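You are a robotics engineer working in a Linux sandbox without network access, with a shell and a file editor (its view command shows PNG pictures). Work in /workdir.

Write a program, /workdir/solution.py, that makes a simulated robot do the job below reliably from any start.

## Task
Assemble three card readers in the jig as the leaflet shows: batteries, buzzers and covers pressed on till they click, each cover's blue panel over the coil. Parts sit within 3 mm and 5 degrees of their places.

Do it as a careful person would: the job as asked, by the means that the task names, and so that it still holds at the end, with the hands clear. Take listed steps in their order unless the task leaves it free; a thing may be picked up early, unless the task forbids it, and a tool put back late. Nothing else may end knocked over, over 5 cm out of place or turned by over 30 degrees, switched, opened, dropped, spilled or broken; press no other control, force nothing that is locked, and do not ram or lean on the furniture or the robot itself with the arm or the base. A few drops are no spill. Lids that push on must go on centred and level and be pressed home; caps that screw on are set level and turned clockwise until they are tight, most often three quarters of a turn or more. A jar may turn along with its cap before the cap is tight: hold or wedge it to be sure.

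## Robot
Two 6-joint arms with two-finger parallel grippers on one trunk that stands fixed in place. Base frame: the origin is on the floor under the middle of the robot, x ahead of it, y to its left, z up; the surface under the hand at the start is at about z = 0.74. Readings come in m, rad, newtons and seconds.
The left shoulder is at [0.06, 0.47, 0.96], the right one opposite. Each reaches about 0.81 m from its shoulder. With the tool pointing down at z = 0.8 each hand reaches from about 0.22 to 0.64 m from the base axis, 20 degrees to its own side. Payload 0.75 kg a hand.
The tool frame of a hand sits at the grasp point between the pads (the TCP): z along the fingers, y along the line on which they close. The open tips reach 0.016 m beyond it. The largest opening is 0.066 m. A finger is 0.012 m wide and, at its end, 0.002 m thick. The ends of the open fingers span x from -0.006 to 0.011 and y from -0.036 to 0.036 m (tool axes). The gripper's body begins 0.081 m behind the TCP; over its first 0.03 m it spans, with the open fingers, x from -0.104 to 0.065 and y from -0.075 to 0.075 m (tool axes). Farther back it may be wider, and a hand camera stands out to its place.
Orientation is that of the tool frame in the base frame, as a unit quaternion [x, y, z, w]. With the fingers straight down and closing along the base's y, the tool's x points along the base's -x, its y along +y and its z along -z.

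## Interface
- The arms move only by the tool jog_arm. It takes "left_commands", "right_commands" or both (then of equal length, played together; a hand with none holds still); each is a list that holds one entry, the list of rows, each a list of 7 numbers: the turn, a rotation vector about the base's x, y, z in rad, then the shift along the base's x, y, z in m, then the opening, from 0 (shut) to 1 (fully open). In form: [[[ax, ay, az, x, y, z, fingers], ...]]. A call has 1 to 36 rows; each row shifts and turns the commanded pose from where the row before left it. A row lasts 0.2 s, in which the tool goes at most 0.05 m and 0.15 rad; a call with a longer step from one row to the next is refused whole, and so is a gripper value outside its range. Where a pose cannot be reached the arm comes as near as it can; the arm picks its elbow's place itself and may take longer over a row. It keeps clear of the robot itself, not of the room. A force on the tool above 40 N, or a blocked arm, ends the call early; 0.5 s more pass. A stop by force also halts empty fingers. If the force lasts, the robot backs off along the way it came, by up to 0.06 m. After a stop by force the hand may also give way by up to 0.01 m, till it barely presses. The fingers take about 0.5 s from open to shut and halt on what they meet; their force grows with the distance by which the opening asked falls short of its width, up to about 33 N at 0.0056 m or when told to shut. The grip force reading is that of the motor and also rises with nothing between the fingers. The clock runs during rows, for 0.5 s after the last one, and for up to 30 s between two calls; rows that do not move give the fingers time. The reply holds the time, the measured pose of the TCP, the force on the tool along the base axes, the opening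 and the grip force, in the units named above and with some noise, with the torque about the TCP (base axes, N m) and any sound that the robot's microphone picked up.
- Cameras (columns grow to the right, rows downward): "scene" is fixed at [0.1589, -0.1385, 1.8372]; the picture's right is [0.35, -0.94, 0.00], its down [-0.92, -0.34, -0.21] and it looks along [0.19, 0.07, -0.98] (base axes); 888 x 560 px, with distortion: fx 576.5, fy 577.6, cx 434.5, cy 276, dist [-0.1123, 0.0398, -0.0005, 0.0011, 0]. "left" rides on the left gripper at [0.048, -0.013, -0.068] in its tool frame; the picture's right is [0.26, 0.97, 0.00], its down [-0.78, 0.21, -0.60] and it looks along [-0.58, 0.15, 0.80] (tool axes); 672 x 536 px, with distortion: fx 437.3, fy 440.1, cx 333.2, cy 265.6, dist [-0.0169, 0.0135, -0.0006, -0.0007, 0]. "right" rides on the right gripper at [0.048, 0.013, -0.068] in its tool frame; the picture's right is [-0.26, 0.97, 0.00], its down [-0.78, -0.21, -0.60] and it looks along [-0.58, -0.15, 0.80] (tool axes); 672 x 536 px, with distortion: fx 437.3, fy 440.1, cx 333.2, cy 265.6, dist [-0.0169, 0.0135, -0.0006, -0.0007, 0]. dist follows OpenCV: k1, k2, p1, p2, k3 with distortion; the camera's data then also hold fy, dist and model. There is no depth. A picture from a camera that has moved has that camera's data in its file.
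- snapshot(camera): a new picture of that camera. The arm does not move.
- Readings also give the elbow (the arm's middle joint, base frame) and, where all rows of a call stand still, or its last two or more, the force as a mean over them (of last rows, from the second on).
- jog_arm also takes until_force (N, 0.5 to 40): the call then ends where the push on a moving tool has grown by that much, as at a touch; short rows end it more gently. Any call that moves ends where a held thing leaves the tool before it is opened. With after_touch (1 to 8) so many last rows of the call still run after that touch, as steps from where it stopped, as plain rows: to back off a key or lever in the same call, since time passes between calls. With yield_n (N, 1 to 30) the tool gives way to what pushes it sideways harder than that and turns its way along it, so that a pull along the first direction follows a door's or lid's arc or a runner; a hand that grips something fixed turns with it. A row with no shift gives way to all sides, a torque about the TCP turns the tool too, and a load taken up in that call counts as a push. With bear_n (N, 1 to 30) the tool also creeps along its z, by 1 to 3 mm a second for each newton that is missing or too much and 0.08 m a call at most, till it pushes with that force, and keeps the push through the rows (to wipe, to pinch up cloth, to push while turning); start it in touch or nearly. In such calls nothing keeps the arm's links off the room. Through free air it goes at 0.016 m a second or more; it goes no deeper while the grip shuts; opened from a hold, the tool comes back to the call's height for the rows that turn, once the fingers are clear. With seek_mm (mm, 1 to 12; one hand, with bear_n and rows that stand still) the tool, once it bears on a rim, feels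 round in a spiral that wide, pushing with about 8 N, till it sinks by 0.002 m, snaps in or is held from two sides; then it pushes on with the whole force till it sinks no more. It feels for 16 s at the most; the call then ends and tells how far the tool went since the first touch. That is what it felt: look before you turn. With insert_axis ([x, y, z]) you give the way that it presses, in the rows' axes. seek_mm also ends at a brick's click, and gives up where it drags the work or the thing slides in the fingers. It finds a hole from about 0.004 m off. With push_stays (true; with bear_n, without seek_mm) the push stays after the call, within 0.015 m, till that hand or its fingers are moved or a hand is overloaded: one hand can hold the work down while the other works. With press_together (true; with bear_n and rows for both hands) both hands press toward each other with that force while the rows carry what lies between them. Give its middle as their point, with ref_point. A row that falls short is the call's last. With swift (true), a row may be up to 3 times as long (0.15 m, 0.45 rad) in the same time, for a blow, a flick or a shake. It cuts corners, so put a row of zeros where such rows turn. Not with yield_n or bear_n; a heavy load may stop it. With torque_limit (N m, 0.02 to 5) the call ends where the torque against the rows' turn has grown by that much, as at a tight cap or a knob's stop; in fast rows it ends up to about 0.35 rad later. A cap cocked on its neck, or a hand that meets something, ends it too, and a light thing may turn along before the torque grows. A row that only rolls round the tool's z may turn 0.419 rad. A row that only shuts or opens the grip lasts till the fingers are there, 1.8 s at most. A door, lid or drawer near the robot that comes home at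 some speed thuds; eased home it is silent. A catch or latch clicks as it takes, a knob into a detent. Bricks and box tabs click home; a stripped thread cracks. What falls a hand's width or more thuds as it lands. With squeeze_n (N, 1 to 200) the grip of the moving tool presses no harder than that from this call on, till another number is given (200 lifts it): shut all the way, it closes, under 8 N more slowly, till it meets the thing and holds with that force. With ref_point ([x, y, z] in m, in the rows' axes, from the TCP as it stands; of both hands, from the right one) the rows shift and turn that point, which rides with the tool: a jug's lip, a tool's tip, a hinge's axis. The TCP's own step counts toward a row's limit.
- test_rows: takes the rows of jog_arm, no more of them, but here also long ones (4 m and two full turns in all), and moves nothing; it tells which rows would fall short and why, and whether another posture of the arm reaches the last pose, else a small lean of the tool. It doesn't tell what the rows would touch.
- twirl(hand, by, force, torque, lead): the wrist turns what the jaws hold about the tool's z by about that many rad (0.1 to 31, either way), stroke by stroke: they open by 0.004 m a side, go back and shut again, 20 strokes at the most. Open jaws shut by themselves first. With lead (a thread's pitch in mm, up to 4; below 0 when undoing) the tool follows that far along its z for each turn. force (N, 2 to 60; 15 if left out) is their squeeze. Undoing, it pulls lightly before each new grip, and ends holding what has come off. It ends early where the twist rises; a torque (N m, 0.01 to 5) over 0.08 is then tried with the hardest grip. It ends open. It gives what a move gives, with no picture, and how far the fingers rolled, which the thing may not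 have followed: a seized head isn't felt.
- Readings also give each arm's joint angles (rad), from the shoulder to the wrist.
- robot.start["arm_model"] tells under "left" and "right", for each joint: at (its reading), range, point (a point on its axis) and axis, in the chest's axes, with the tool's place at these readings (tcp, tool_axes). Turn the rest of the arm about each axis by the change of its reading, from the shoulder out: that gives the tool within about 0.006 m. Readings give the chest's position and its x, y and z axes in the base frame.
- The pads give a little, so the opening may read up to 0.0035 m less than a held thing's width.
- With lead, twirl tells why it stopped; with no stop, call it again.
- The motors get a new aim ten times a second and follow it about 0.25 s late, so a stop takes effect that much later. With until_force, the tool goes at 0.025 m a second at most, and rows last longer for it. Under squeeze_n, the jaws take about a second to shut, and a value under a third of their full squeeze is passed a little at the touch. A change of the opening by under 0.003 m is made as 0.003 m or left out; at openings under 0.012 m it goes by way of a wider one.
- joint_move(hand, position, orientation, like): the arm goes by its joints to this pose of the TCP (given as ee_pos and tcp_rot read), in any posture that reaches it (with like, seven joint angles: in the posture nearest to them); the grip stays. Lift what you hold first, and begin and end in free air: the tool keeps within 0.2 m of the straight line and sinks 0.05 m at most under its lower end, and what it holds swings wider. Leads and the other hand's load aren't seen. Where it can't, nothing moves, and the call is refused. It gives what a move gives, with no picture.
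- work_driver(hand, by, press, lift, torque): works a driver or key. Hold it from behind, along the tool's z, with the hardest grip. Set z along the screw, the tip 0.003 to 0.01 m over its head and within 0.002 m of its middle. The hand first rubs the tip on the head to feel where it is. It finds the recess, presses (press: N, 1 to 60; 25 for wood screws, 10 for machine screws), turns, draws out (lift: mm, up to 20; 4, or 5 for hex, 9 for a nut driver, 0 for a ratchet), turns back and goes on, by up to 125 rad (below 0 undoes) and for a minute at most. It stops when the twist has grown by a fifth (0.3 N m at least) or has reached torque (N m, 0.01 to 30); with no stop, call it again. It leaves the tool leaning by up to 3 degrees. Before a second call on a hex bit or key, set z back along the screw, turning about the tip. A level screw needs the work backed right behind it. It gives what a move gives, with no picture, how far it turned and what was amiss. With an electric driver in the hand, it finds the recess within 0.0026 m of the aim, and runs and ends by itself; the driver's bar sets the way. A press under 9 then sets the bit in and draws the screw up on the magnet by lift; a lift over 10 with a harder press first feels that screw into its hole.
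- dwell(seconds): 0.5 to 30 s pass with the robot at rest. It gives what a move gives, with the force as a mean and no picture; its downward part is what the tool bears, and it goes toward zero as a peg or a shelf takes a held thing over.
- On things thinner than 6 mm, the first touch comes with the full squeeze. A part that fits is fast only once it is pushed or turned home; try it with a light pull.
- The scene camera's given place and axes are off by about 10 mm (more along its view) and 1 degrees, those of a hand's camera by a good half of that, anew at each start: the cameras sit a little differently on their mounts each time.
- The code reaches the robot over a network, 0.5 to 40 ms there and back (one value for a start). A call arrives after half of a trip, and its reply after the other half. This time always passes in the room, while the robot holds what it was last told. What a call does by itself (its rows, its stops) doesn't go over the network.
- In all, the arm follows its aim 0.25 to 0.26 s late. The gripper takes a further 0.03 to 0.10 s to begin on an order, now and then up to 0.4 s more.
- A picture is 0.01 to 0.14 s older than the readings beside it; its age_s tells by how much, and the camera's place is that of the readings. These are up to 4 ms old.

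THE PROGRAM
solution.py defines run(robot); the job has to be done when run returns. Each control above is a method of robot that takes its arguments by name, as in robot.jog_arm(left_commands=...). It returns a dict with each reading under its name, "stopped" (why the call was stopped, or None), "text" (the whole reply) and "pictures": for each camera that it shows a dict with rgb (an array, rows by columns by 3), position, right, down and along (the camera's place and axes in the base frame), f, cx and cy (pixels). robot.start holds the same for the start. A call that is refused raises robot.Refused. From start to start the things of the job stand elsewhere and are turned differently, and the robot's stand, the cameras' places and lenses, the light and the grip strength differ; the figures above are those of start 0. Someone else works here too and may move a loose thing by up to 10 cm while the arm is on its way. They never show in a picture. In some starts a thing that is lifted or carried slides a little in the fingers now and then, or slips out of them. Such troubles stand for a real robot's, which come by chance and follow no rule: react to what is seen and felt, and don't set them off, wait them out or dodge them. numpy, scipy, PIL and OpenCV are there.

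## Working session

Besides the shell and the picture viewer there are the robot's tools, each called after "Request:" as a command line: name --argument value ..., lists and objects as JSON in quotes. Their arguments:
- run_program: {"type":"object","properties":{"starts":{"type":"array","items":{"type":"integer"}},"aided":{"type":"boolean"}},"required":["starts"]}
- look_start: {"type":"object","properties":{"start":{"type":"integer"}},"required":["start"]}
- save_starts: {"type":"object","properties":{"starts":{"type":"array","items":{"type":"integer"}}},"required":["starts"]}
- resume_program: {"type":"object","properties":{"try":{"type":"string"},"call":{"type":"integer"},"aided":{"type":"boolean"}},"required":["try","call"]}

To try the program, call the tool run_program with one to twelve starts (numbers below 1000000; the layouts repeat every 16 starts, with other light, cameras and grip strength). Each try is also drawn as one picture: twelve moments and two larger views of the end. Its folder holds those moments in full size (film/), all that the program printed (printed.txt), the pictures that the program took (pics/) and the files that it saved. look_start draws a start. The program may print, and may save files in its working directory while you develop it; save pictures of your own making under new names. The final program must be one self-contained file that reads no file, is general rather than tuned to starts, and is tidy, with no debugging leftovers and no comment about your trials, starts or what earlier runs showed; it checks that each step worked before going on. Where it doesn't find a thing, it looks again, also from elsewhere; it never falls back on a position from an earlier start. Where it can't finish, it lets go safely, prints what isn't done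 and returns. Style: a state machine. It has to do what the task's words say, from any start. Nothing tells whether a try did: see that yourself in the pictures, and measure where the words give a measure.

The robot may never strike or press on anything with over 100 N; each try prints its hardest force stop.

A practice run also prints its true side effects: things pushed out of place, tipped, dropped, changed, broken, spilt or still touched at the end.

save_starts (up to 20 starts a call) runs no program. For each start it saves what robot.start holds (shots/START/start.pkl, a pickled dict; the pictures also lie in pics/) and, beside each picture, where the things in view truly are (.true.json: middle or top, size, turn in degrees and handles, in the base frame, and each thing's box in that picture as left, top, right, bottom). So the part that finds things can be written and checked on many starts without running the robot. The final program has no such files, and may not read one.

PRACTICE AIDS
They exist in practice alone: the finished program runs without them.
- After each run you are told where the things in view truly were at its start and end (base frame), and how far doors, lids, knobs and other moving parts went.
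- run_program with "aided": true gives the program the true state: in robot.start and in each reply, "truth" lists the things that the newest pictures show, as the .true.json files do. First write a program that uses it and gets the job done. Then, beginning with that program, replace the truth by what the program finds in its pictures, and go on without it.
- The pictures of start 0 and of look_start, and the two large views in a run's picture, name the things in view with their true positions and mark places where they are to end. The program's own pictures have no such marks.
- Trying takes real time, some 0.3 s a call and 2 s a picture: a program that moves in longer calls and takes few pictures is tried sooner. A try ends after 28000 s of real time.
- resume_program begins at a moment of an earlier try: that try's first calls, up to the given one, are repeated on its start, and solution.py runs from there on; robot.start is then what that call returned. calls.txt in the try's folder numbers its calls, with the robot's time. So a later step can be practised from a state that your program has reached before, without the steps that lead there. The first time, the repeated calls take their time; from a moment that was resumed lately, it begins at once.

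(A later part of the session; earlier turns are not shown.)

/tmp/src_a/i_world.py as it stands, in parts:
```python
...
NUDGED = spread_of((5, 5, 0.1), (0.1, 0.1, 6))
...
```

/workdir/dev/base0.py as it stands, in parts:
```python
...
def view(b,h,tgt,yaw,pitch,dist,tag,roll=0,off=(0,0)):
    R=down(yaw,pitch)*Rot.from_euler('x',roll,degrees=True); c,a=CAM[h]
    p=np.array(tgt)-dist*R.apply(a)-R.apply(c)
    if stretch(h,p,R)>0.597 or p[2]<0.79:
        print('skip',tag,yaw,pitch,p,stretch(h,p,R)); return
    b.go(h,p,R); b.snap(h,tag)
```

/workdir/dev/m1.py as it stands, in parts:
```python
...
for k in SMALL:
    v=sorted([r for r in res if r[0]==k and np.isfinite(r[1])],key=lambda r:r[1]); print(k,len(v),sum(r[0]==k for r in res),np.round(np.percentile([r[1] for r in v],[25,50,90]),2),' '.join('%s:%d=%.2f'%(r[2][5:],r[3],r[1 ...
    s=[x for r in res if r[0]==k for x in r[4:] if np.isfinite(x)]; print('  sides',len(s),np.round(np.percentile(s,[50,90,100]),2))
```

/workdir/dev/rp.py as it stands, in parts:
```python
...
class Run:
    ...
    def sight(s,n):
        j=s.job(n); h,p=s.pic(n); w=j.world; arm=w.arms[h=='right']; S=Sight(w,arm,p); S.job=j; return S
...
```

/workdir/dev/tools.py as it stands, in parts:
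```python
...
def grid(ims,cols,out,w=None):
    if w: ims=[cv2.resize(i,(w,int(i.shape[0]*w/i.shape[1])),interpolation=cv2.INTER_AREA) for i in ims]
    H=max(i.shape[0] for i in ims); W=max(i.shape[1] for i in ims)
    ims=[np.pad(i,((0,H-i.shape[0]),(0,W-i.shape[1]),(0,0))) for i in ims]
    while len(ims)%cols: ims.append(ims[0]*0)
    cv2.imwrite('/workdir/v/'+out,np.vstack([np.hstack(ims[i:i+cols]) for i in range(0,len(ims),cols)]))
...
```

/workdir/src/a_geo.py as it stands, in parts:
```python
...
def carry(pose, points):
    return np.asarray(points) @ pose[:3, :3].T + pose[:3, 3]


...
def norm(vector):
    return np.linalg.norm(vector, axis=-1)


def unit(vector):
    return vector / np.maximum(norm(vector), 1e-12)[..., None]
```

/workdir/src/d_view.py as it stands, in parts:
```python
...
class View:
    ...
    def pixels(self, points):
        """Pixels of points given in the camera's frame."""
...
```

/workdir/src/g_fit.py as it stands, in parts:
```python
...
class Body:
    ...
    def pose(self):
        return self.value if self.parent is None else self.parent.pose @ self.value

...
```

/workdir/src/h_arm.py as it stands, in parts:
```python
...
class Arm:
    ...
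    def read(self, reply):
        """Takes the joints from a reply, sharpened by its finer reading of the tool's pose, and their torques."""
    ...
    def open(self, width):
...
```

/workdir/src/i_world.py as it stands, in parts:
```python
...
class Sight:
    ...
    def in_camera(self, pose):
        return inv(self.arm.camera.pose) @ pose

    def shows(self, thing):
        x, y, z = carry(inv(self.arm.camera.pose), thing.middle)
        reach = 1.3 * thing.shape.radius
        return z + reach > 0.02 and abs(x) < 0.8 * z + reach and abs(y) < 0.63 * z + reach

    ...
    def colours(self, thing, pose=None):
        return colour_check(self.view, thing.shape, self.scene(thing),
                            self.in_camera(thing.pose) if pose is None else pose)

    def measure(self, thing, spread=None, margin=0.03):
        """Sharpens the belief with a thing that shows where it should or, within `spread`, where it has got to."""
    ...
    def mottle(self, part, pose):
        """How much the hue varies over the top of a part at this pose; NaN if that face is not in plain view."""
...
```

```bash
cd /workdir && cat dev/sub.py dev/rp.py dev/rec.py build.py pl; cat dev/z9.py
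```

```text
def sub(f,a,b):
    f='/workdir/'+f; s=open(f).read(); assert a in s,(f,a); open(f,'w').write(s.replace(a,b,1))
def between(f,a,b,new):
    """replace from the start of a up to the start of b"""
    f='/workdir/'+f; s=open(f).read(); i=s.index(a); j=s.index(b,i+1) if b else len(s); open(f,'w').write(s[:i]+new+s[j:])
exec(open('/workdir/dev/tools.py').read())
import io
_G=globals()
def mmdeg(e): return np.asarray(e)*([1e3]*3+[1/DEG]*3)
_CELLS=np.dstack(np.meshgrid(*(np.arange(a,b,MAP_CELL) for a,b in zip(AREA_LOW,AREA_HIGH))))
class _U(pickle.Unpickler):
    def persistent_load(s,p):
        k,v=p
        return {'cls':lambda:_G[v],'shape':lambda:SHAPES[v],'robot':lambda:None,'planner':lambda:None,'cells':lambda:_CELLS,'unseen':lambda:np.ones(_CELLS.shape[:2])}[k]()
class Run:
    def __init__(s,name):
        s.dir=glob.glob(f'/workdir/runs/{name}')[0]; d=pickle.load(open(s.dir+'/log.pkl','rb')); s.log=d['log']; s.start=d['start']; s.end=d['end']
        s.by={e['n']:e for e in s.log}; s.snaps=[e['n'] for e in s.log if e['kind']=='snapshot']
        s.files=sorted([f for f in glob.glob(s.dir+'/pics/*.png') if int(os.path.basename(f).split('_')[0])>0],key=lambda f:int(os.path.basename(f).split('_')[0]))[-len(s.snaps):]
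    def job(s,n):
        j=_U(io.BytesIO(s.by[n]['dump'] if n else s.end)).load(); j.world.__dict__.setdefault('lost',[])
        for t in j.world.things: t.__dict__.setdefault('fallen',False)
        return j
    def pic(s,n):
        e=s.by[n]; h=e['args']['camera']; p=dict(e['reply']['pictures'][h]); p['rgb']=cv2.imread(s.files[s.snaps.index(n)])[:,:,::-1].copy(); return h,p
    def sight(s,n):
        j=s.job(n); h,p=s.pic(n); w=j.world; arm=w.arms[h=='right']; S=Sight(w,arm,p); S.job=j; return S
def overlay(S,things=None,f=1,poses=None,crop=None,flip=False):
    items=[]
    for k,th in enumerate(things or S.world.things):
        if S.shows(th):
            P=S.in_camera(th.pose) if poses is None else poses[k]
            o=Outline(S.view,[(th.shape,P)]+S.scene(th),0); px=S.view.pixels(carry(P,o.points))
            if len(px)==0: continue
            fo,no,w=o.match(S.view,P,3); ok=(np.abs(((fo-px)*no).sum(1))<1.2)&(w>0.1)
            items+=[(px[ok],(0,255,0)),(px[~ok],(0,0,255))]
    return draw(S.view,items,f,crop,flip)
def truth_at(R,n):
    for k in range(n,0,-1):
        t=R.by[k]['reply'].get('truth')
        if t: return t
    return R.start.get('truth',[])
def errs(j,T):
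    out=[]
    for th in j.world.things:
        tt=[t for t in T if KIND.get(t['name'])==th.kind]
        if not tt or isinstance(th.parent,Arm): continue
        d=[norm(np.array(t['centre'][:2])-th.pose[:2,3]) for t in tt]; t=tt[np.argmin(d)]
        if min(d)>0.03: continue
        sd=np.sqrt(np.diag(th.belief.doubt(th.links(frame(th.pose[:3,3])))))
        out.append('%s %+.0f,%+.0f,%+.1f (%.1f,%.1f)'%(th.kind[:4],*(th.pose[:2,3]-t['centre'][:2])*1e3,(th.pose[2,3]-t['foot_top_z'][0])*1e3,sd[0]*1e3,sd[1]*1e3))
    return out
def readq(r,h):
    K=KS[h]; joints=np.array(r[f'{h}_joint angles'])[JOINT_SLOTS]*JOINT_SIGNS[h]; told=toolpose(r,h); w=np.repeat([6.0,0.5],3)
    J=K.jacobian(joints)*w[:,None]; e=pose_error(K.tool(joints),told)*w
    return joints+np.linalg.solve(J.T@J+np.eye(6),J.T@e)
def motions(R):
    cmd={}; last={}; out=[]
    for e in R.log:
        a=e['args']
        if e['kind']=='joint_move':
            h=a['hand']; cmd[h]=frame(a['position'],Rotation.from_quat(a['orientation']).as_matrix()); last[h]=(KS[h].solve(cmd[h]),readq(e['reply'],h))
        elif e['kind']=='jog_arm':
            h='left' if 'left_commands' in a else 'right'; rows=np.array(a[h+'_commands'][0]); path=[]
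            if h not in cmd: continue
            for r in rows: cmd[h]=frame(cmd[h][:3,3]+r[3:6],spin(r[:3])@cmd[h][:3,:3]); path.append(KS[h].solve(cmd[h]))
            q=readq(e['reply'],h); out.append(dict(n=e['n'],h=h,state=e['state'],rows=len(rows),path=np.array(path),aim=path[-1],q=q,aim0=last[h][0],q0=last[h][1],t=e['reply']['t'],grip=rows[-1,6])); last[h]=(path[-1],q)
    return out


# ======== dev recorder (not part of the final file)
import pickle, io, time, traceback, builtins
_G=globals()
_LOG=io.StringIO()
def print(*a,**k): builtins.print(*a,file=_LOG)
np.set_printoptions(precision=1,suppress=True,linewidth=220,floatmode='fixed')
def mmdeg(e): return np.asarray(e)*([1e3]*3+[1/DEG]*3)
class _P(pickle.Pickler):
    def persistent_id(s,o):
        if isinstance(o,type) and _G.get(o.__name__) is o and o.__name__ not in ('Rotation',): return ('cls',o.__name__)
        if isinstance(o,Shape):
            for k,v in SHAPES.items():
                if v is o: return ('shape',k)
        if isinstance(o,Rec): return ('robot',0)
        if isinstance(o,Planner): return ('planner',0)
        if isinstance(o,np.ndarray) and o.ndim==3 and o.shape[2]==2 and o.size>20000: return ('cells',0)
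        if isinstance(o,tuple) and len(o)==2 and isinstance(o[0],np.ndarray) and o[0].dtype==bool: return ('planner',0)
        if isinstance(o,np.ndarray) and o.ndim==2 and o.size>20000 and o.dtype==float and o.shape[0]!=o.shape[1]: return ('unseen',0)
def _dump(o):
    b=io.BytesIO(); _P(b).dump(o); return b.getvalue()
class Rec:
    def __init__(s,r): s._r=r; s.start=r.start; s._log=[]; s._n=0; s._t=0; s._job=None; s._truth=None; s._state=''
    def __getattr__(s,name):
        f=getattr(s._r,name)
        if name=='Refused' or not callable(f): return f
        def call(**k):
            dump=_dump(s._job) if name=='snapshot' else None
            rep=f(**k); s._n+=1; s._t=rep.get('t',s._t); s._truth=rep.get('truth',s._truth)
            r={a:b for a,b in rep.items() if a not in('pictures','arm_model')}
            r['pictures']={c:{a:b for a,b in p.items() if a!='rgb'} for c,p in (rep.get('pictures') or {}).items()}
            s._log.append(dict(n=s._n,kind=name,args=k,reply=r,dump=dump,state=s._state))
            odd=[l for l in rep['text'].splitlines() if not l.startswith(('t:','left_','right_','chest','truth','taken')) and 'joints allow' not in l and not l.startswith('stops so far')]
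            if odd or rep.get('stopped'): print('    #%d'%s._n,rep.get('stopped'),odd)
            return rep
        return call
_R=[None]
def _wrap(cls,name,after=None,before=None):
    f=getattr(cls,name)
    def g(self,*a,**k):
        c=before(self,*a,**k) if before else None
        r=f(self,*a,**k)
        if after: after(self,r,c,*a,**k)
        return r
    g.__name__=name; setattr(cls,name,g)
def _nm(t): return '%s(%.0f,%.0f)'%(t.kind[:4],*(t.pose[:2,3]*1e3))
def _st(name):
    def b(self):
        R=_R[0]; R._state=name; m=self.move; x=''
        if name=='approach': x='%s %s pitch %.0f -> %s cost %.1f'%(m.arm.name,_nm(m.part),np.degrees(np.arcsin(-m.grasp.held[2,0])),('nest %d'%m.seat.nest) if m.seat else 'spot %s'%(m.spot[:2,3]*1e3),m.cost)
        if name!='choose': print('[#%d %.0fs cpu%.0f] %s %s'%(R._n,R._t,time.process_time(),name.upper(),x),flush=True)
    _wrap(Job,name,before=b)
for _n in STATES_DEV:
    if hasattr(Job,_n): _st(_n)
_wrap(Arm,'lower',before=lambda s,*a,**k:_R[0]._n,after=lambda s,r,c,g,p,*a,**k:print('    lower %d h%.1f'%(_R[0]._n-c,r*1e3),mmdeg(s.error(g,p))))
_wrap(Arm,'line',after=lambda s,r,c,*a,**k:print('    line',mmdeg(s.error(a[-1],TIP))))
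def _lean(s,r,c,j,p,f):
    seat=_R[0]._job.move.seat
    if not seat: return print('    drag',carry(s.pose,p)*1e3,np.array(_R[0]._log[-1]['reply'][s.name+'_force']))
    print('    lean %.0f'%abs(f[2]),(carry(inv(seat.pose)@s.pose,p)*1e3-(0 if s.held else np.array(PRESS_POINTS[seat.kind]))),np.array(_R[0]._log[-1]['reply'][s.name+'_force']),'b%.0f'%s.borne,f[:2]@seat.pose[:2,:2])
_wrap(Arm,'lean',after=_lean)
_wrap(Seat,'takes',after=lambda s,r,c,p:print('    offset',mmdeg(six_of(inv(s.like(p))@p))))
_wrap(Arm,'open',after=lambda s,r,c,w:print('    open %.1f -> %.1f'%(w*1e3,s.width*1e3)) if w==0 or abs(w-s.width)>0.001 else None)
def _acc(s,r,c,t,fit):
    s.__dict__.setdefault('_notes',[]).append('%s q%.2f s%.0f'%(t.kind[:4],fit.quality,fit.surprise))
    if isinstance(t.parent,Arm): print('    held #%d q%.2f n%d s%.0f'%(_R[0]._n,fit.quality,fit.count,fit.surprise),mmdeg(six_of(inv(c)@t.value)))
_wrap(Sight,'accept',before=lambda s,t,f:t.value.copy(),after=_acc)
_wrap(Sight,'measure',after=lambda s,r,c,t,*a,**k:None if r else print('    unseen #%d'%_R[0]._n,_nm(t)))
_wrap(Sight,'review',after=lambda s,r,c,*a,**k:print('    look #%d %s:'%(_R[0]._n,s.arm.name[0]),', '.join(s.__dict__.get('_notes',[]))))
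_wrap(Sight,'examine',before=lambda s,*a:len(s.world.things),after=lambda s,r,c,*a:print('    new',_nm(s.world.things[c]),s._notes[-1],'z%.0f t%.0f'%(1e3*(s.world.things[c].pose[2,3]-TABLE_Z),tilt_of(s.world.things[c].pose)/DEG),'FALLEN' if a[2] is FALLEN else '') if len(s.world.things)>c else None)
_wrap(World,'forget',before=lambda s,t:print('    forget',_nm(t)))
def run(robot):
    R=_R[0]=Rec(robot)
    try:
        if RESUME:
            import base64,zlib
            cells=np.dstack(np.meshgrid(*(np.arange(a,b,MAP_CELL) for a,b in zip(AREA_LOW,AREA_HIGH))))
            class U(pickle.Unpickler):
                def persistent_load(s,p):
                    k,v=p
                    return {'cls':lambda:_G[v],'shape':lambda:SHAPES[v],'robot':lambda:R,'planner':lambda:None,'cells':lambda:cells,'unseen':lambda:np.full(cells.shape[:2],0.1)}[k]()
            j=R._job=U(io.BytesIO(zlib.decompress(base64.b64decode(RESUME[0])))).load(); R._n=RESUME[1]
            if '_upgrade' in _G: _upgrade(j)
            j.planner=Planner(j.world); j.survey=getattr(j,RESUME[2])
        else: R._job=Job(R)
        R._job.run()
    except BaseException:
        print(traceback.format_exc())
    print('END t=%.0f calls=%d cpu=%.0f'%(R._t,R._n,time.process_time()))
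    text=_LOG.getvalue(); open('log.txt','w').write(text)
    builtins.print('\n'.join([l[:110] for l in text.splitlines() if l[0] not in ' ['][-8:]))
    pickle.dump(dict(log=R._log,start={k:v for k,v in robot.start.items()},end=_dump(R._job)),open('log.pkl','wb'))
import glob,sys,re,pickle,base64,zlib
src=''.join(open(f).read() for f in sorted(glob.glob('/workdir/src/*.py')))
if 'final' not in sys.argv:
    job=src[src.index('    # States'):]
    names=[n for n in re.findall(r'    def (\w+)\(self\):',job)]
    src+='\nSTATES_DEV=%r\nRESUME=None\n'%names+open('/workdir/dev/rec.py').read()
    for a in sys.argv[1:]:
        if a.startswith('resume='):
            run,n,state=a[7:].split(':'); d=pickle.load(open(f'/workdir/runs/{run}/log.pkl','rb'))
            e=[e for e in d['log'] if e['n']==int(n)][0]
            src+='\nRESUME=(%r,%r,%r)\n'%(base64.b64encode(zlib.compress(e['dump'])),int(n)-1,state)
        else: src+='\n'+open(a).read()
open('/workdir/solution.py','w').write(src)
compile(src,'s','exec'); print('built',len(src.splitlines()),'lines')
#!/bin/bash
# pl RUN : printed log without noise
f=$(ls -d /workdir/runs/$1)/log.txt; [ -f $f ] || f=$(dirname $f)/printed.txt
sed -E "s/,? ?'stops so far[^']*'//" $f | grep -v -E '^    #[0-9]+ None \[\]' | sed -E 's/ +/ /g; s/\[ /[/g; s/ cpu[0-9]+//'
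exec(open('/workdir/dev/rp.py').read())
ims=[]
for a in sys.argv[2:]:
    r,n=a.split(':'); im=Run(r).pic(int(n))[1]['rgb'][:,:,::-1].copy(); cv2.putText(im,a,(5,25),0,0.7,(0,0,255),2); ims.append(im)
grid(ims,int(sys.argv[1]),'z9.png',w=500)
```

```bash
cd /workdir && cat src/d_view.py src/e_kin.py src/f_find.py src/g_fit.py
```

```text
# ------------------------------------------------------------------ vision

CONTRAST = np.array([[0.33, 0.34, 0.33], [0.9, 0.0, -0.9], [-0.6, 1.2, -0.6]], np.float32)


class View:
    """A picture with its lens. `pose` is the camera's frame (right, down, along) in the base frame."""

    def __init__(self, picture):
        self.rgb = np.ascontiguousarray(picture['rgb'])
        self.size = np.array(self.rgb.shape[1::-1])
        self.focal = np.array([picture['f'], picture.get('fy', picture['f'])])
        self.centre = np.array([picture['cx'], picture['cy']])
        self.dist = np.array(picture.get('dist', np.zeros(5)), float)
        axes = np.array([picture['right'], picture['down'], picture['along']]).T
        self.given = frame(picture['position'], Rotation.from_matrix(axes).as_matrix())
        self.pose = self.given
        smooth = cv2.GaussianBlur(self.rgb.astype(np.float32), (0, 0), 0.7)
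        self.tones = smooth @ CONTRAST.T * np.float32(130 / max(np.percentile(smooth[::4, ::4].mean(2), 70), 40))

    def pixels(self, points):
        """Pixels of points given in the camera's frame."""
        flat = np.clip(points[..., :2] / np.maximum(points[..., 2:], 1e-4), -1.3, 1.3)
        x, y = flat[..., 0], flat[..., 1]
        k1, k2, p1, p2, k3 = self.dist
        r2 = x * x + y * y
        gain = 1 + r2 * (k1 + r2 * (k2 + r2 * k3))
        bent = np.stack([x * gain + 2 * p1 * x * y + p2 * (r2 + 2 * x * x),
                         y * gain + p1 * (r2 + 2 * y * y) + 2 * p2 * x * y], -1)
        return bent * self.focal + self.centre

    def rays(self, pixels):
        """Rays of unit depth through pixels, in the camera's frame."""
        lens = np.array([[self.focal[0], 0, self.centre[0]], [0, self.focal[1], self.centre[1]], [0, 0, 1]])
        flat = cv2.undistortPoints(np.array(pixels, float).reshape(-1, 1, 2), lens, self.dist)[:, 0]
        return np.c_[flat, np.ones(len(flat))]

    def inside(self, pixels, border=0):
        return ((pixels >= border) & (pixels <= self.size - 1 - border)).all(-1)

    def on_plane(self, pixels, z):
        rays = self.rays(pixels) @ self.pose[:3, :3].T
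        return self.pose[:3, 3] + rays * ((z - self.pose[2, 3]) / np.minimum(rays[:, 2], -1e-3))[:, None]


def first_hits(scene, rays):
    """Casts camera rays into a scene: a list of (shape, its pose in the camera's frame)."""
    depth, paint = np.full(len(rays), np.inf), np.zeros(len(rays), int)
    normal, owner = np.zeros((len(rays), 3)), np.full(len(rays), -1)
    for number, (shape, pose) in enumerate(scene):
        d, p, n = shape.cast(inv(pose)[:3, 3], rays @ pose[:3, :3])
        closer = d < depth
        depth[closer], paint[closer], owner[closer] = d[closer], p[closer], number
        normal[closer] = n[closer] @ pose[:3, :3].T
    return depth, paint, normal, owner


class Outline:
    """Points on the visible edges of one shape of a scene, with the change of tone expected across each."""

    def __init__(self, view, scene, number, pitch=6.0, margin=5.0):
        shape, pose = scene[number]
        eye = inv(pose)[:3, 3]
        distance = max(norm(np.clip(eye, shape.low, shape.high) - eye), 0.05)
        edge, fraction = shape.outline(eye, pitch * distance / view.focal[0])
        points, tangents = shape.along(edge, fraction)
        seen = carry(pose, points)
        keep = (seen[:, 2] > 0.015) & view.inside(view.pixels(seen), 4)
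        edge, fraction, points, tangents, seen = (a[keep] for a in (edge, fraction, points, tangents, seen))
        across = np.c_[self.normals(view, pose, points, tangents) / view.focal, np.zeros(len(points))]
        rays = seen / seen[:, 2:]
        hits = first_hits(scene, np.vstack([rays - 0.6 * across, rays + 0.6 * across]))
        depth, paint, normal, owner = (a.reshape(2, len(points), *a.shape[1:]) for a in hits)
        up = view.pose[2, :3]
        normal[owner < 0] = up
        tone = PAINT_RGB[paint] * (0.74 + 0.26 * (normal @ up))[..., None]
        with np.errstate(invalid='ignore'):
            drop = np.nan_to_num(depth - depth.min(0), posinf=1.0)
        tone *= np.where(drop > 0.002, 0.88, 1.0)[..., None]
        change = (tone[1] - tone[0]) @ CONTRAST.T
        slack = 0.0006 + 0.006 * seen[:, 2]
        keep = (depth.min(0) > seen[:, 2] - 2 * slack) & (norm(change) > 8)
        keep &= ((owner == number) & (np.abs(depth - seen[:, 2]) < 2 * slack)).any(0)
        others = [item for k, item in enumerate(scene) if k != number]
        if others and margin:
            for offset in ((1, 0), (-1, 0), (0, 1), (0, -1)):
                near = first_hits(others, rays[keep] + np.r_[margin * np.array(offset) / view.focal, 0])[0]
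                keep[keep] = near > seen[keep, 2] - 0.004
        self.edge, self.fraction = edge[keep], fraction[keep]
        self.points, self.tangents, self.change = points[keep], tangents[keep], change[keep]
        self.open_air = (owner < 0).any(0)[keep]

    @staticmethod
    def normals(view, pose, points, tangents):
        way = unit(view.pixels(carry(pose, points + 1e-4 * tangents)) - view.pixels(carry(pose, points)))
        return np.c_[way[:, 1], -way[:, 0]]

    def responses(self, view, pose, reach):
        """How well the picture shows each edge at whole pixel offsets across it."""
        pixels = view.pixels(carry(pose, self.points))
        normals = self.normals(view, pose, self.points, self.tangents)
        offsets = np.arange(-reach - 2, reach + 3)
        grid = pixels[:, None] + offsets[:, None] * normals[:, None]
        sideways = np.c_[-normals[:, 1], normals[:, 0]][:, None]
        profile = sum(cv2.remap(view.tones, (grid + k * sideways).astype(np.float32), None, cv2.INTER_LINEAR,
                                borderMode=cv2.BORDER_REPLICATE) for k in (-1.5, 0, 1.5)) / 3
        slope = (profile[:, 2:] - profile[:, :-2]) / 2
        agreement = (slope * unit(self.change)[:, None]).sum(-1)
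        response = np.maximum(agreement, 0) * np.sqrt(np.maximum(agreement, 0) / (norm(slope) + 1e-6))
        return pixels, normals, response

    def match(self, view, pose, reach):
        """The nearest fitting edge of the picture for each point: pixels, normals and weights."""
        if len(self.points) == 0:
            return np.zeros((0, 2)), np.zeros((0, 2)), np.zeros(0)
        pixels, normals, response = self.responses(view, pose, reach)
        before, here, after = response[:, :-2], response[:, 1:-1], response[:, 2:]
        offsets = np.arange(-reach, reach + 1)
        expected = np.clip(0.22 * norm(self.change), 4, 25)[:, None]
        merit = np.minimum(here / expected, 1 + 0.15 * here / expected) * ((here >= before) & (here > after))
        best = (merit * np.exp(-0.5 * (offsets / (0.8 * reach)) ** 2)).argmax(1)
        rows = np.arange(len(best))
        a, b, c = before[rows, best], here[rows, best], after[rows, best]
        offset = offsets[best] + np.clip(0.5 * (a - c) / np.minimum(a - 2 * b + c, -1e-6), -0.5, 0.5)
        weight = np.clip((b - 1.5) / 8, 0, 1) * np.clip(merit[rows, best] * 2 - 0.3, 0, 1)
        return pixels + offset[:, None] * normals, normals, weight


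def edge_terms(view, pose, points, found, normals):
    """Distances in pixels from projected points to their edges, and their rates for a step in the shape's frame."""
    seen = carry(pose, points)
    miss = ((view.pixels(seen) - found) * normals).sum(1)
    pull = normals * view.focal / seen[:, 2:]
    pull = np.c_[pull, -(pull * seen[:, :2]).sum(1) / seen[:, 2]] @ pose[:3, :3]
    return miss, np.c_[pull, np.cross(points, pull)]



# -------------------------------------------------------------- kinematics

UPPER_ARM = np.array([0.0596, 0.0, 0.3])
FOREARM, HAND_LENGTH = 0.3, 0.1997
UPPER_LENGTH, UPPER_BEND = norm(UPPER_ARM), np.arctan2(UPPER_ARM[0], UPPER_ARM[2])
JOINT_SLOTS = [0, 1, 3, 4, 5, 6]
JOINT_SIGNS = {'left': np.array([-1, 1, 1, -1, 1, -1]), 'right': np.ones(6)}
JOINT_LOW = np.array([-3.0, -1.75, 0.44, -2.9, 0.3, -2.98])
JOINT_HIGH = np.array([3.0, 1.195, 2.7, 2.9, 2.13, 2.98])
AIM_LOW = np.array([-3.04, -1.79, 0.28, -2.94, 0.15, -3.04])
AIM_HIGH = np.array([3.04, 1.218, 2.76, 2.96, 2.19, 3.04])


class Kinematics:
    """One arm: waist, shoulder, elbow and a spherical wrist."""

    def __init__(self, shoulder):
        self.shoulder = np.array(shoulder, float)

    def links(self, joints):
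        """The tool's pose, and a point on and the direction of each joint's axis."""
        waist = rot_z(joints[0])
        upper, fore = waist @ rot_y(joints[1]), waist @ rot_y(joints[1] + joints[2])
        hand = fore @ rot_z(joints[3]) @ rot_y(joints[4])
        elbow = self.shoulder + upper @ UPPER_ARM
        wrist = elbow + FOREARM * fore[:, 2]
        tool = frame(wrist + HAND_LENGTH * hand[:, 2], hand @ rot_z(joints[5]))
        points = np.array([self.shoulder, self.shoulder, elbow, wrist, wrist, wrist])
        return tool, points, np.array([UP, waist[:, 1], waist[:, 1], fore[:, 2], hand[:, 1], hand[:, 2]])

    def tool(self, joints):
        return self.links(joints)[0]

    def jacobian(self, joints, point=None):
        """Velocity of a point that rides with the tool, and the tool's spin, per joint; base axes."""
        tool, points, axes = self.links(joints)
        return np.vstack([np.cross(axes, (tool[:3, 3] if point is None else point) - points).T, axes.T])

    def solve(self, poses):
        """The joints for one pose of the tool or many, elbow up; out of reach, the elbow is straight."""
        reach = poses[..., :3, 3] - HAND_LENGTH * poses[..., :3, 2] - self.shoulder
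        waist = np.arctan2(reach[..., 1], reach[..., 0])
        cosine = (norm(reach) ** 2 - UPPER_LENGTH ** 2 - FOREARM ** 2) / (2 * UPPER_LENGTH * FOREARM)
        bend = np.arccos(np.clip(cosine, -1, 1))
        lean = np.arctan2(norm(reach[..., :2]), reach[..., 2])
        lean = lean - np.arctan2(FOREARM * np.sin(bend), UPPER_LENGTH + FOREARM * np.cos(bend))
        around, down = waist[..., None], (lean + bend)[..., None]
        outward = np.cos(around) * poses[..., 0, :3] + np.sin(around) * poses[..., 1, :3]
        y = np.cos(around) * poses[..., 1, :3] - np.sin(around) * poses[..., 0, :3]
        x = np.cos(down) * outward - np.sin(down) * poses[..., 2, :3]
        z = np.sin(down) * outward + np.cos(down) * poses[..., 2, :3]
        return np.stack([waist, lean - UPPER_BEND, bend + UPPER_BEND, np.arctan2(y[..., 2], x[..., 2]),
                         np.arccos(np.clip(z[..., 2], -1, 1)), np.arctan2(z[..., 1], -z[..., 0])], -1)


def hand_down(yaw=0.0, pitch=0.0, roll=0.0):
    """Fingers down and the camera toward -x; leaned so that they point toward +x by `pitch`, then rolled and turned."""
    return rot_z(yaw) @ rot_x(roll) @ rot_y(np.pi - pitch)


# Lightness, redness and blueness as log ratios to the bench's colour: means, then spreads.
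COLOURS = {
    'table': ((-0.08, 0.0, 0.0), (0.25, 0.045, 0.05)),
    'grey': ((-0.12, -0.14, 0.19), (0.28, 0.04, 0.045)),
    'white': ((0.38, -0.12, 0.145), (0.14, 0.04, 0.04)),
    'navy': ((-0.44, -0.34, 0.53), (0.25, 0.08, 0.09)),
    'blue': ((-0.26, -0.48, 0.53), (0.26, 0.08, 0.08)),
    'sky': ((0.08, -0.54, 0.36), (0.26, 0.1, 0.07)),
    'yellow': ((0.1, 0.02, -0.7), (0.35, 0.08, 0.3)),
    'green': ((0.2, -0.17, -0.04), (0.2, 0.05, 0.07)),
    'black': ((-0.93, -0.1, 0.13), (0.28, 0.06, 0.09)),
}
LOOKS_LIKE = {'grey': ['grey'], 'shade': ['grey'], 'white': ['white', 'grey'], 'gold': ['yellow', 'table'],
              'navy': ['navy', 'blue'], 'blue': ['blue', 'navy'], 'sky': ['sky'], 'yellow': ['yellow'],
              'green': ['green'], 'pale': ['green'], 'black': ['black']}
KEY_PAINT = {'jig': 'blue', 'chassis': 'grey', 'board': 'green', 'battery': 'sky', 'buzzer': 'black', 'cover': 'white'}
CELL = {'jig': 4 * MM, 'chassis': 2 * MM, 'board': 1.5 * MM, 'battery': MM, 'buzzer': MM, 'cover': 2 * MM}
SEARCH_YAWS = {'jig': np.arange(-110, -69, 4) * DEG, 'battery': np.arange(0, 180, 12) * DEG, 'buzzer': [0.0],
               **dict.fromkeys(('chassis', 'board', 'cover'), np.arange(0, 360, 10) * DEG)}


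def colour_features(rgb):
    logs = np.log(cv2.GaussianBlur(rgb.astype(np.float32), (0, 0), 1.1) + 6)
    return np.dstack([logs[..., 1], logs[..., 0] - logs[..., 1], logs[..., 2] - logs[..., 1]])


def bench_colour(features, known=None):
    light, red, blue = features[::3, ::3].reshape(-1, 3).T
    wood = (red - blue > 0.17) & (red - blue < 0.7) & (red > 0.03) & (blue < -0.03) & (light > 4.2)
    if wood.mean() < (0.002 if known is None else 0.12):
        return np.array([4.9, 0.14, -0.17]) if known is None else known
    return np.array([np.percentile(light[wood], 60), np.median(red[wood]), np.median(blue[wood])])


def colour_chances(features, bench):
    """For each colour class a map of how likely each pixel belongs to it."""
    relative = features - bench.astype(np.float32)
    odds = {}
    for name, (mean, spread) in COLOURS.items():
        square = cv2.transform(((relative - np.float32(mean)) / np.float32(spread)) ** 2, np.ones((1, 3), np.float32))
        odds[name] = (1 + square / 8) ** -5.5 / np.float32(np.prod(spread))
    total = sum(odds.values()) + np.float32(0.3)
    return {name: value / total for name, value in odds.items()}


def fill_shape(image, shape, pose, to_pixels, values=None):
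    """Paints the solids of a shape into an image, from the lowest up."""
    points = carry(pose, np.vstack(shape.corners))
    bounds = np.cumsum([0] + [len(c) for c in shape.corners])
    pixels = np.round(np.clip(to_pixels(points), -3000, 3000) * 8).astype(np.int32)
    for k in np.argsort(np.maximum.reduceat(points[:, 2], bounds[:-1]), kind='stable'):
        hull = cv2.convexHull(pixels[bounds[k]:bounds[k + 1]])
        cv2.fillConvexPoly(image, hull, 1 if values is None else int(values[k]), 8, 3)
    return image


class Plan:
    """A picture's colour classes, laid out on a level plane."""

    def __init__(self, view, low, high, z, cell):
        self.view, self.low, self.z, self.cell = view, np.array(low), z, cell
        xs, ys = (np.arange(a, b, cell) for a, b in zip(low, high))
        points = carry(inv(view.pose), np.dstack([*np.meshgrid(xs, ys), np.full((len(ys), len(xs)), z)]))
        self.grid = view.pixels(points).astype(np.float32)
        self.shown = (self.lay(view.clear, 0) > 0.9) & (points[..., 2] > 0.02)
        self.maps = {}

    def lay(self, image, outside):
        return cv2.remap(image, self.grid, None, cv2.INTER_LINEAR, borderValue=outside)

    def chance(self, classes):
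        """+1 where the picture shows one of these classes, -1 where it shows another, 0 where it is hidden."""
        key = tuple(classes)
        if key not in self.maps:
            chance = sum(self.view.chances[name] * weight for name, weight in zip(classes, (1, 0.7)))
            self.maps[key] = (2 * self.lay(chance, 0) - 1) * self.shown
        return self.maps[key]

    def stencil(self, shape, pose, ground):
        """The parts of a shape's picture on this plane, centred on its origin: pairs of a chance map and a mask."""
        eye, edge = self.view.pose[:3, 3], max(2, round(0.005 / self.cell))

        def to_cells(points):
            flat = eye + (points - eye) * ((self.z - eye[2]) / np.minimum(points[:, 2:] - eye[2], -0.01))
            return (flat[:, :2] - pose[:2, 3]) / self.cell

        half = int(min(np.abs(to_cells(carry(pose, np.vstack(shape.corners)))).max(), 70)) + edge + 2
        image = np.zeros((2 * half + 1,) * 2, np.uint8)
        fill_shape(image, shape, pose, lambda points: to_cells(points) + half, shape.paints + 1)
        body = (image > 0).astype(np.uint8)
        ring = cv2.dilate(body, np.ones((2 * edge + 1,) * 2, np.uint8)) > body
        groups = {}
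        for name, classes in LOOKS_LIKE.items():
            groups[tuple(classes)] = groups.get(tuple(classes), False) | (image == PAINT_INDEX[name] + 1)
        return [(self.chance(classes), mask) for classes, mask in groups.items() if mask.any()] + [(ground, ring)], half

    def scores(self, shape, pose, ground, box):
        """How well the shape, turned as in `pose`, fits with its origin on each cell of a box of the plane."""
        parts, half = self.stencil(shape, pose, ground)
        total, weights = 0, 0
        for chance, mask in parts:
            padded = np.pad(chance, half)[box[1]:box[3] + 2 * half, box[0]:box[2] + 2 * half]
            weight = mask.sum() ** 0.6
            total = total + weight / mask.sum() * cv2.matchTemplate(padded, mask.astype(np.float32), cv2.TM_CCORR)
            weights += weight
        return total / weights


def candidates(view, kind, low, high, rest, grounds, least):
    """Poses in an area, best first, at which the picture's colours fit a part that lies as `rest` says.

    It lies on one of these colours or, with none given, on any but its own."""
    shape, cell = SHAPES[kind], CELL[kind]
    top = shape.heights(rest)
    size = np.sort(shape.high - shape.low)
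    plan = Plan(view, np.array(low) - size[2] / 2, np.array(high) + size[2] / 2, (top.min() + 2 * top.max()) / 3, cell)
    width = int(0.7 * size[1] / cell) | 1
    own = plan.chance(LOOKS_LIKE[KEY_PAINT[kind]])
    dense, ground = cv2.blur(np.maximum(own, 0), (width, width)), plan.chance(grounds) if grounds else -own
    count, _, boxes, centres = cv2.connectedComponentsWithStats((dense > 0.15).astype(np.uint8))
    found = []
    for (x, y, w, h, _), centre in zip(boxes[1:], centres[1:]):
        box = [max(x - width, 0), max(y - width, 0), min(x + w + width, dense.shape[1]),
               min(y + h + width, dense.shape[0])]
        turned = [frame(np.r_[plan.low + centre * cell, 0], rot_z(yaw)) @ rest for yaw in SEARCH_YAWS[kind]]
        scores = np.array([plan.scores(shape, pose, ground, box) for pose in turned])
        for _ in range(3):
            k, row, column = np.unravel_index(scores.argmax(), scores.shape)
            if scores[k, row, column] < least:
                break
            place = plan.low + (np.array([column, row]) + box[:2]) * cell
            if np.all((place > low) & (place < high)):
                found.append((-scores[k, row, column], frame(np.r_[place, rest[2, 3]], turned[k][:3, :3])))
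            scores[:, max(row - width, 0):row + width + 1, max(column - width, 0):column + width + 1] = -1
    return [pose for _, pose in sorted(found, key=lambda item: item[0])]


EDGE_NOISE = 1.2
SHAPE_ERROR = spread_of(0.15, 0.15)
RANDOM = np.random.default_rng(0)


class Fit:
    """A shape's pose in the camera's frame, fitted to a picture's edges under a prior about `expected`."""

    def __init__(self, view, shape, others, start, expected, prior, reaches, open_air=False):
        pose, outline, stiffness = start, None, np.linalg.inv(prior)
        for number, reach in enumerate(reaches):
            if number % 2 == 0:
                outline = Outline(view, [(shape, pose)] + others, 0)
            found, normals, weight = outline.match(view, pose, reach)
            counted = outline.open_air if open_air else np.ones(len(weight), bool)
            for _ in range(4):
                miss, rates = edge_terms(view, pose, outline.points, found, normals)
                trust = counted * weight / (1 + (miss / (0.3 * reach)) ** 2) ** 1.5 / EDGE_NOISE ** 2
                self.information, away = rates.T @ (rates * trust[:, None]), six_of(inv(expected) @ pose)
                self.pull = self.information @ away - rates.T @ (trust * miss)
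                pose = pose @ step(np.linalg.solve(self.information + stiffness, self.pull) - away)
        self.pose, self.count = pose, counted.sum()
        self.surprise = away @ stiffness @ away
        tolerance = np.maximum(EDGE_NOISE, 0.3 * MM * view.focal[0] / carry(pose, outline.points)[:, 2])
        plain = counted * np.minimum(norm(outline.change) / 40, 1)
        self.quality = plain[(np.abs(miss) < tolerance) & (weight > 0.1)].sum() / max(plain.sum(), 1)
        self.merit = self.quality * min(1, self.count / 25) - 0.003 * self.surprise


def likely_starts(view, outline, pose, prior, rates, spread):
    """Searches the prior by sampling for poses at which the outline meets many edges."""
    reach = int(min(3.5 * spread + 4, 110))
    response = outline.responses(view, pose, reach)[2]
    response = np.minimum(response / np.clip(0.22 * norm(outline.change), 4, 25)[:, None], 1).astype(np.float32)
    root, rows = np.linalg.cholesky(prior), np.arange(len(rates))
    samples, moves = 1.3 * RANDOM.normal(size=(2500, 6)), rates @ root
    for scale in (0.4, 0.2, 0.1, 0.05):
        width = max(1, min(round(0.6 * scale * spread), 8))
        soft = cv2.blur(cv2.dilate(response, np.ones((1, 2 * width + 1), np.uint8)), (2 * width + 1, 1))
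        columns = np.clip(np.round(samples @ moves.T).astype(int) + reach + 1, 0, 2 * reach + 2)
        scores = soft[rows, columns].mean(1) - 0.003 * (samples ** 2).sum(1)
        elite = samples[np.argsort(-scores)[:40]]
        samples = np.vstack([elite, np.repeat(elite, 25, 0) + scale * RANDOM.normal(size=(1000, 6))])
    distinct = []
    for sample in elite:
        if all(np.abs(moves @ (sample - other)).mean() > 3 for other in distinct):
            distinct.append(sample)
    return [pose @ step(root @ sample) for sample in distinct[:2]]


def fit_shape(view, shape, others, expected, prior):
    """The best fit of a shape near its expected pose, or None if too little of it shows."""
    outline = Outline(view, [(shape, expected)] + others, 0, pitch=9 if shape.radius > 0.03 else 5)
    if len(outline.points) < 8:
        return None
    pixels, normals, _ = outline.responses(view, expected, 0)
    rates = edge_terms(view, expected, outline.points, pixels, normals)[1]
    spread = np.sqrt(np.percentile(((rates @ prior) * rates).sum(1), 80))
    fits = [Fit(view, shape, others, expected, expected, prior, (np.clip(round(2 * spread), 4, 9), 4, 3))]
    if spread > 2 or fits[0].quality < 0.55:
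        reaches = (10, 6, 4, 3, 3) if spread > 8 else (5, 4, 3)
        fits += [Fit(view, shape, others, start, expected, prior, reaches)
                 for start in likely_starts(view, outline, expected, prior, rates, max(spread, 2))]
    return max(fits, key=lambda fit: fit.merit)


def colour_check(view, shape, others, pose):
    """The share of a shape that should show in a picture, and how well the colours there agree with it."""
    corners = carry(pose, np.vstack(shape.corners))
    flat = np.clip(corners[:, :2] / np.maximum(corners[:, 2:], 0.02), -1.3, 1.3)
    grid = np.meshgrid(*np.linspace(flat.min(0), flat.max(0), 24).T)
    rays = np.c_[grid[0].ravel(), grid[1].ravel(), np.ones(24 * 24)]
    depth, paint = first_hits([(shape, pose)], rays)[:2]
    pixels = view.pixels(rays)
    shown = (depth < first_hits(others, rays)[0]) & view.inside(pixels, 2)
    if shown.sum() < 4:
        return 0.0, 0.0
    columns, rows = np.round(pixels[shown]).astype(int).T
    agreement = np.zeros(len(rows))
    for name, classes in LOOKS_LIKE.items():
        agreement += (paint[shown] == PAINT_INDEX[name]) * sum(view.chances[c][rows, columns] for c in classes)
    return shown.sum() / np.isfinite(depth).sum(), agreement.mean()


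def fit_fingers(view, shape, given):
    """The tool's pose in the camera's frame, from the dark outline of the open fingers."""
    light = cv2.GaussianBlur(view.rgb.max(2).astype(np.float32), (0, 0), 1.5)
    dark = np.clip((0.5 * np.percentile(light, 70) - light) / 15, -1, 1)[:400:4, ::4]

    def cover(pose):
        mask = fill_shape(np.zeros(dark.shape, np.uint8), shape, pose, lambda points: view.pixels(points) / 4)
        return dark[mask > 0].sum()

    pose = given
    for stride, counts in ((5 * MM, (3, 3, 6)), (2 * MM, (2, 2, 3))):
        shifts = np.stack(np.meshgrid(*(np.arange(-n, n + 1) for n in counts)), -1).reshape(-1, 3) * stride
        pose = max((shifted(pose, shift) for shift in shifts), key=cover)
    pose = Fit(view, shape, [], pose, pose, np.diag(spread_of(8, 0.05) ** 2), (20, 12, 8, 6), open_air=True).pose
    return Fit(view, shape, [], pose, given, np.diag(spread_of(10, 0.5) ** 2), (6, 4, 3, 3), open_air=True)


# ------------------------------------------------------------------ belief

def variance(spread):
    """A covariance from six standard deviations, or the covariance that is given."""
    return np.diag(spread ** 2) if spread.ndim == 1 else spread


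class Belief:
    """A Kalman filter over the joints' offsets, the cameras' mounts and the poses of all things."""

    def __init__(self):
        self.members, self.covariance = [], np.zeros((0, 0))

    def slot(self, member):
        return 6 * self.members.index(member) + np.arange(6)

    def reset(self, member, spread):
        if member not in self.members:
            self.members.append(member)
            self.covariance = np.pad(self.covariance, (0, 6))
        slot = self.slot(member)
        self.covariance[slot] = self.covariance[:, slot] = 0
        self.loosen(member, spread)

    def loosen(self, member, spread):
        slot = self.slot(member)
        self.covariance[np.ix_(slot, slot)] += variance(spread)

    def forget(self, member):
        slot = self.slot(member)
        self.covariance = np.delete(np.delete(self.covariance, slot, 0), slot, 1)
        self.members.remove(member)

    def matrix(self, rates):
        matrix = np.zeros((6, len(self.covariance)))
        for member, block in rates:
            matrix[:, self.slot(member)] += block
        return matrix

    def doubt(self, rates):
        matrix = self.matrix(rates)
        return matrix @ self.covariance @ matrix.T

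    def fuse(self, rates, information, pull, floor=SHAPE_ERROR):
        """Takes in a measurement of a pose that depends on the members by `rates`."""
        soften = np.linalg.inv(np.eye(6) + information * floor ** 2)
        information, pull, matrix = soften @ information, soften @ pull, self.matrix(rates)
        link = self.covariance @ matrix.T
        gain = link @ np.linalg.inv(np.eye(6) + information @ matrix @ link)
        self.covariance -= gain @ information @ link.T
        self.covariance = (self.covariance + self.covariance.T) / 2
        for member, change in zip(self.members, (gain @ pull).reshape(-1, 6)):
            member.value = member.value + change if member.value.ndim == 1 else member.value @ step(change)


class Body:
    """A frame whose pose in its parent's frame the belief keeps up to date."""

    def __init__(self, belief, pose, spread, parent=None):
        self.belief = belief
        self.put(pose, spread, parent)

    def put(self, pose, spread, parent=None):
        self.parent, self.value = parent, pose if parent is None else inv(parent.pose) @ pose
        self.belief.reset(self, spread)

    @property
    def pose(self):
        return self.value if self.parent is None else self.parent.pose @ self.value

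    def links(self, pose):
        """How a frame that rides with this one steps, for a step of each member that carries it."""
        own = [(self, adjoint(inv(pose) @ self.pose))]
        return own if self.parent is None else own + self.parent.links(pose)


class Thing(Body):
    """The jig or a part. Its parent is the arm that holds it or the thing that it sits in, if any."""

    def __init__(self, belief, kind, pose, spread):
        super().__init__(belief, pose, spread)
        self.kind, self.shape, self.failures, self.fallen = kind, SHAPES[kind], 0, False

    @property
    def middle(self):
        return carry(self.pose, self.shape.middle)

    @property
    def doubt(self):
        slot = self.belief.slot(self)[:2]
        return np.sqrt(self.belief.covariance[slot, slot].max())

    @property
    def loose(self):
        return self.parent is None and self.kind not in ('jig', 'leaflet')
```

```bash
cd /workdir && export OMP_NUM_THREADS=1 OPENBLAS_NUM_THREADS=1 && cat dev/tools.py | head -20; sed -i 's/for r in v\[:24\]/for r in v[:75]/' dev/m1.py && time python3 dev/m1.py
```

```text
import sys,os,pickle,json,glob,time
for _f in sorted(glob.glob('/workdir/src/*.py')):
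    exec(compile(open(_f).read(),_f,'exec'))
np.set_printoptions(precision=3,suppress=True,linewidth=200)
def loadlog(run): return pickle.load(open(glob.glob(f'/workdir/runs/{run}*/log.pkl')[0],'rb'))
def loadstart(i): return pickle.load(open(f'/workdir/shots/{i}/start.pkl','rb'))
def toolpose(l,h): return frame(l[h+'_ee_pos'],Rotation.from_quat(l[h+'_tcp_rot']).as_matrix())
def draw(view,items,f=2,crop=None,flip=True):
    """items: list of (pixels, colour)"""
    im=cv2.resize(view.rgb[:,:,::-1],None,fx=f,fy=f,interpolation=cv2.INTER_CUBIC)
    for px,col in items:
        for p in (px+0.5)*f-0.5:
            if np.all(np.abs(p)<5000): cv2.circle(im,(int(round(p[0]*16)),int(round(p[1]*16))),14,col,-1,cv2.LINE_AA,4)
    if crop is not None:
        x0,y0,x1,y1=(np.array(crop)*f).astype(int); im=im[max(y0,0):y1,max(x0,0):x1]
    return np.ascontiguousarray(im[::-1,::-1]) if flip else im
def grid(ims,cols,out,w=None):
    if w: ims=[cv2.resize(i,(w,int(i.shape[0]*w/i.shape[1])),interpolation=cv2.INTER_AREA) for i in ims]
    H=max(i.shape[0] for i in ims); W=max(i.shape[1] for i in ims)
    ims=[np.pad(i,((0,H-i.shape[0]),(0,W-i.shape[1]),(0,0))) for i in ims]
battery 98 99 [0.06 0.17 0.23] 107:2054=0.01 107:1948=0.01 107:1067=0.01 107:1173=0.01 107:1603=0.01 107:832=0.01 107:1786=0.01 107:1407=0.01 110:582=0.02 110:572=0.02 101:471=0.02 110:511=0.02 110:688=0.02 110:688=0.02 110:507=0.02 107:1534=0.03 107:1606=0.03 107:953=0.03 107:627=0.03 107:1720=0.03 107:1065=0.04 107:1171=0.04 107:1405=0.05 107:1569=0.06 9:346=0.06 107:1290=0.06 110:511=0.06 107:1175=0.07 101:371=0.07 110:507=0.07 5:310=0.08 37:328=0.08 32:464=0.09 32:451=0.09 24:326=0.09 32:492=0.12 32:382=0.12 32:479=0.12 32:417=0.13 28:426=0.13 20:385=0.15 110:550=0.15 35:408=0.15 35:336=0.15 31:374=0.15 28:355=0.15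 35:370=0.16 102:700=0.17 102:659=0.17 103:556=0.17 102:121=0.17 23:369=0.17 13:400=0.18 20:461=0.18 2:335=0.18 110:480=0.18 107:606=0.18 110:513=0.18 102:609=0.18 103:482=0.18 13:441=0.18 24:289=0.19 37:368=0.19 2:371=0.19 31:448=0.19 37:437=0.19 2:413=0.19 103:518=0.19 30:492=0.19 31:411=0.19 17:312=0.19 20:425=0.19 101:408=0.20 13:476=0.20 24:364=0.20
  sides 23 [0.04 0.13 0.17]
buzzer 80 98 [0.54 0.58 0.6 ] 103:855=0.01 103:1063=0.01 103:634=0.01 103:858=0.01 103:742=0.01 103:740=0.01 103:969=0.01 103:973=0.01 103:638=0.02 103:1067=0.02 107:1606=0.07 20:541=0.24 2:447=0.29 29:531=0.45 110:480=0.47 28:355=0.48 13:441=0.50 28:466=0.52 32:417=0.53 31:374=0.53 13:553=0.54 30:453=0.54 43:635=0.55 35:541=0.55 103:482=0.56 20:579=0.56 30:594=0.56 13:587=0.56 27:708=0.56 103:592=0.57 32:686=0.57 27:669=0.57 37:555=0.57 30:558=0.57 17:390=0.57 32:542=0.57 101:626=0.57 30:523=0.57 37:514=0.58 31:562=0.58 101:586=0.58 103:677=0.58 13:515=0.58 28:466=0.58 2:447=0.58 43:559=0.58 24:437=0.58 31:527=0.58 20:505=0.58 32:635=0.58 35:500=0.58 2:483=0.58 101:540=0.59 37:477=0.59 9:452=0.59 24:477=0.59 31:483=0.59 35:448=0.59 43:594=0.59 9:487=0.59 29:581=0.59 13:400=0.60 2:515=0.60 102:755=0.60 9:521=0.60 17:505=0.60 103:656=0.60 28:502=0.60 20:541=0.60 28:536=0.60 29:543=0.60 2:550=0.60 29:381=0.61 17:431=0.61 29:495=0.61
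  sides 21 [0.07 0.08 0.1 ]
real	0m25.251s
user	0m33.223s
sys	0m1.477s
```

```bash
cd /workdir && export OMP_NUM_THREADS=1 OPENBLAS_NUM_THREADS=1 && cat > dev/m2.py <<'E'
exec(open('/workdir/dev/rp.py').read())
ims=[]
for a in sys.argv[2:]:
    r,n=a.split(':'); R=Run(r); S=R.sight(int(n))
    for t in S.world.things:
        if t.loose and t.kind==sys.argv[1] and norm(t.middle-S.view.pose[:3,3])<CLOSE and S.shows(t) and S.colours(t)[0]>0.2 and S.measure(t,NUDGED):
            P=S.in_camera(t.pose); h=t.shape.high*1.3
            xs,ys=np.meshgrid(np.linspace(-h[0],h[0],int(h[0]*16000)),np.linspace(h[1],-h[1],int(h[1]*16000)))
            g=S.view.pixels(carry(P,np.dstack([xs,ys,np.full(xs.shape,t.shape.high[2])]))).astype(np.float32)
            im=cv2.remap(S.view.rgb[:,:,::-1].copy(),g,None,cv2.INTER_CUBIC)
            cv2.putText(im,a[9:],(2,14),0,0.5,(0,0,255),1); cv2.putText(im,'%.2f d%.0f c%.2f'%(S.mottle(t,t.pose),1e3*norm(P[:3,3]),unit(P[:3,3])@P[:3,2]),(2,32),0,0.5,(0,0,255),1); ims.append(im)
grid(ims,8,'m2.png')
E
python3 dev/m2.py battery 021_start107:2054 021_start107:1569 021_start107:1290 021_start107:1175 021_start110:511 021_start110:507 021_start101:471 021_start101:371 019_start9:346 019_start5:310 020_start37:328 020_start32:464 020_start32:451 020_start24:326 020_start32:492 020_start20:385 020_start35:408 021_start102:700; ls runs | tail -35 | tr '\n' ' '
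```

```text
016_start3 017_start3 018_start3 019_start13 019_start2 019_start23 019_start27 019_start28 019_start30 019_start5 019_start9 020_start17 020_start20 020_start24 020_start26 020_start29 020_start31 020_start32 020_start35 020_start37 020_start39 020_start43 020_start44 021_start100 021_start101 021_start102 021_start103 021_start104 021_start105 021_start106 021_start107 021_start108 021_start109 021_start110 021_start111 
```

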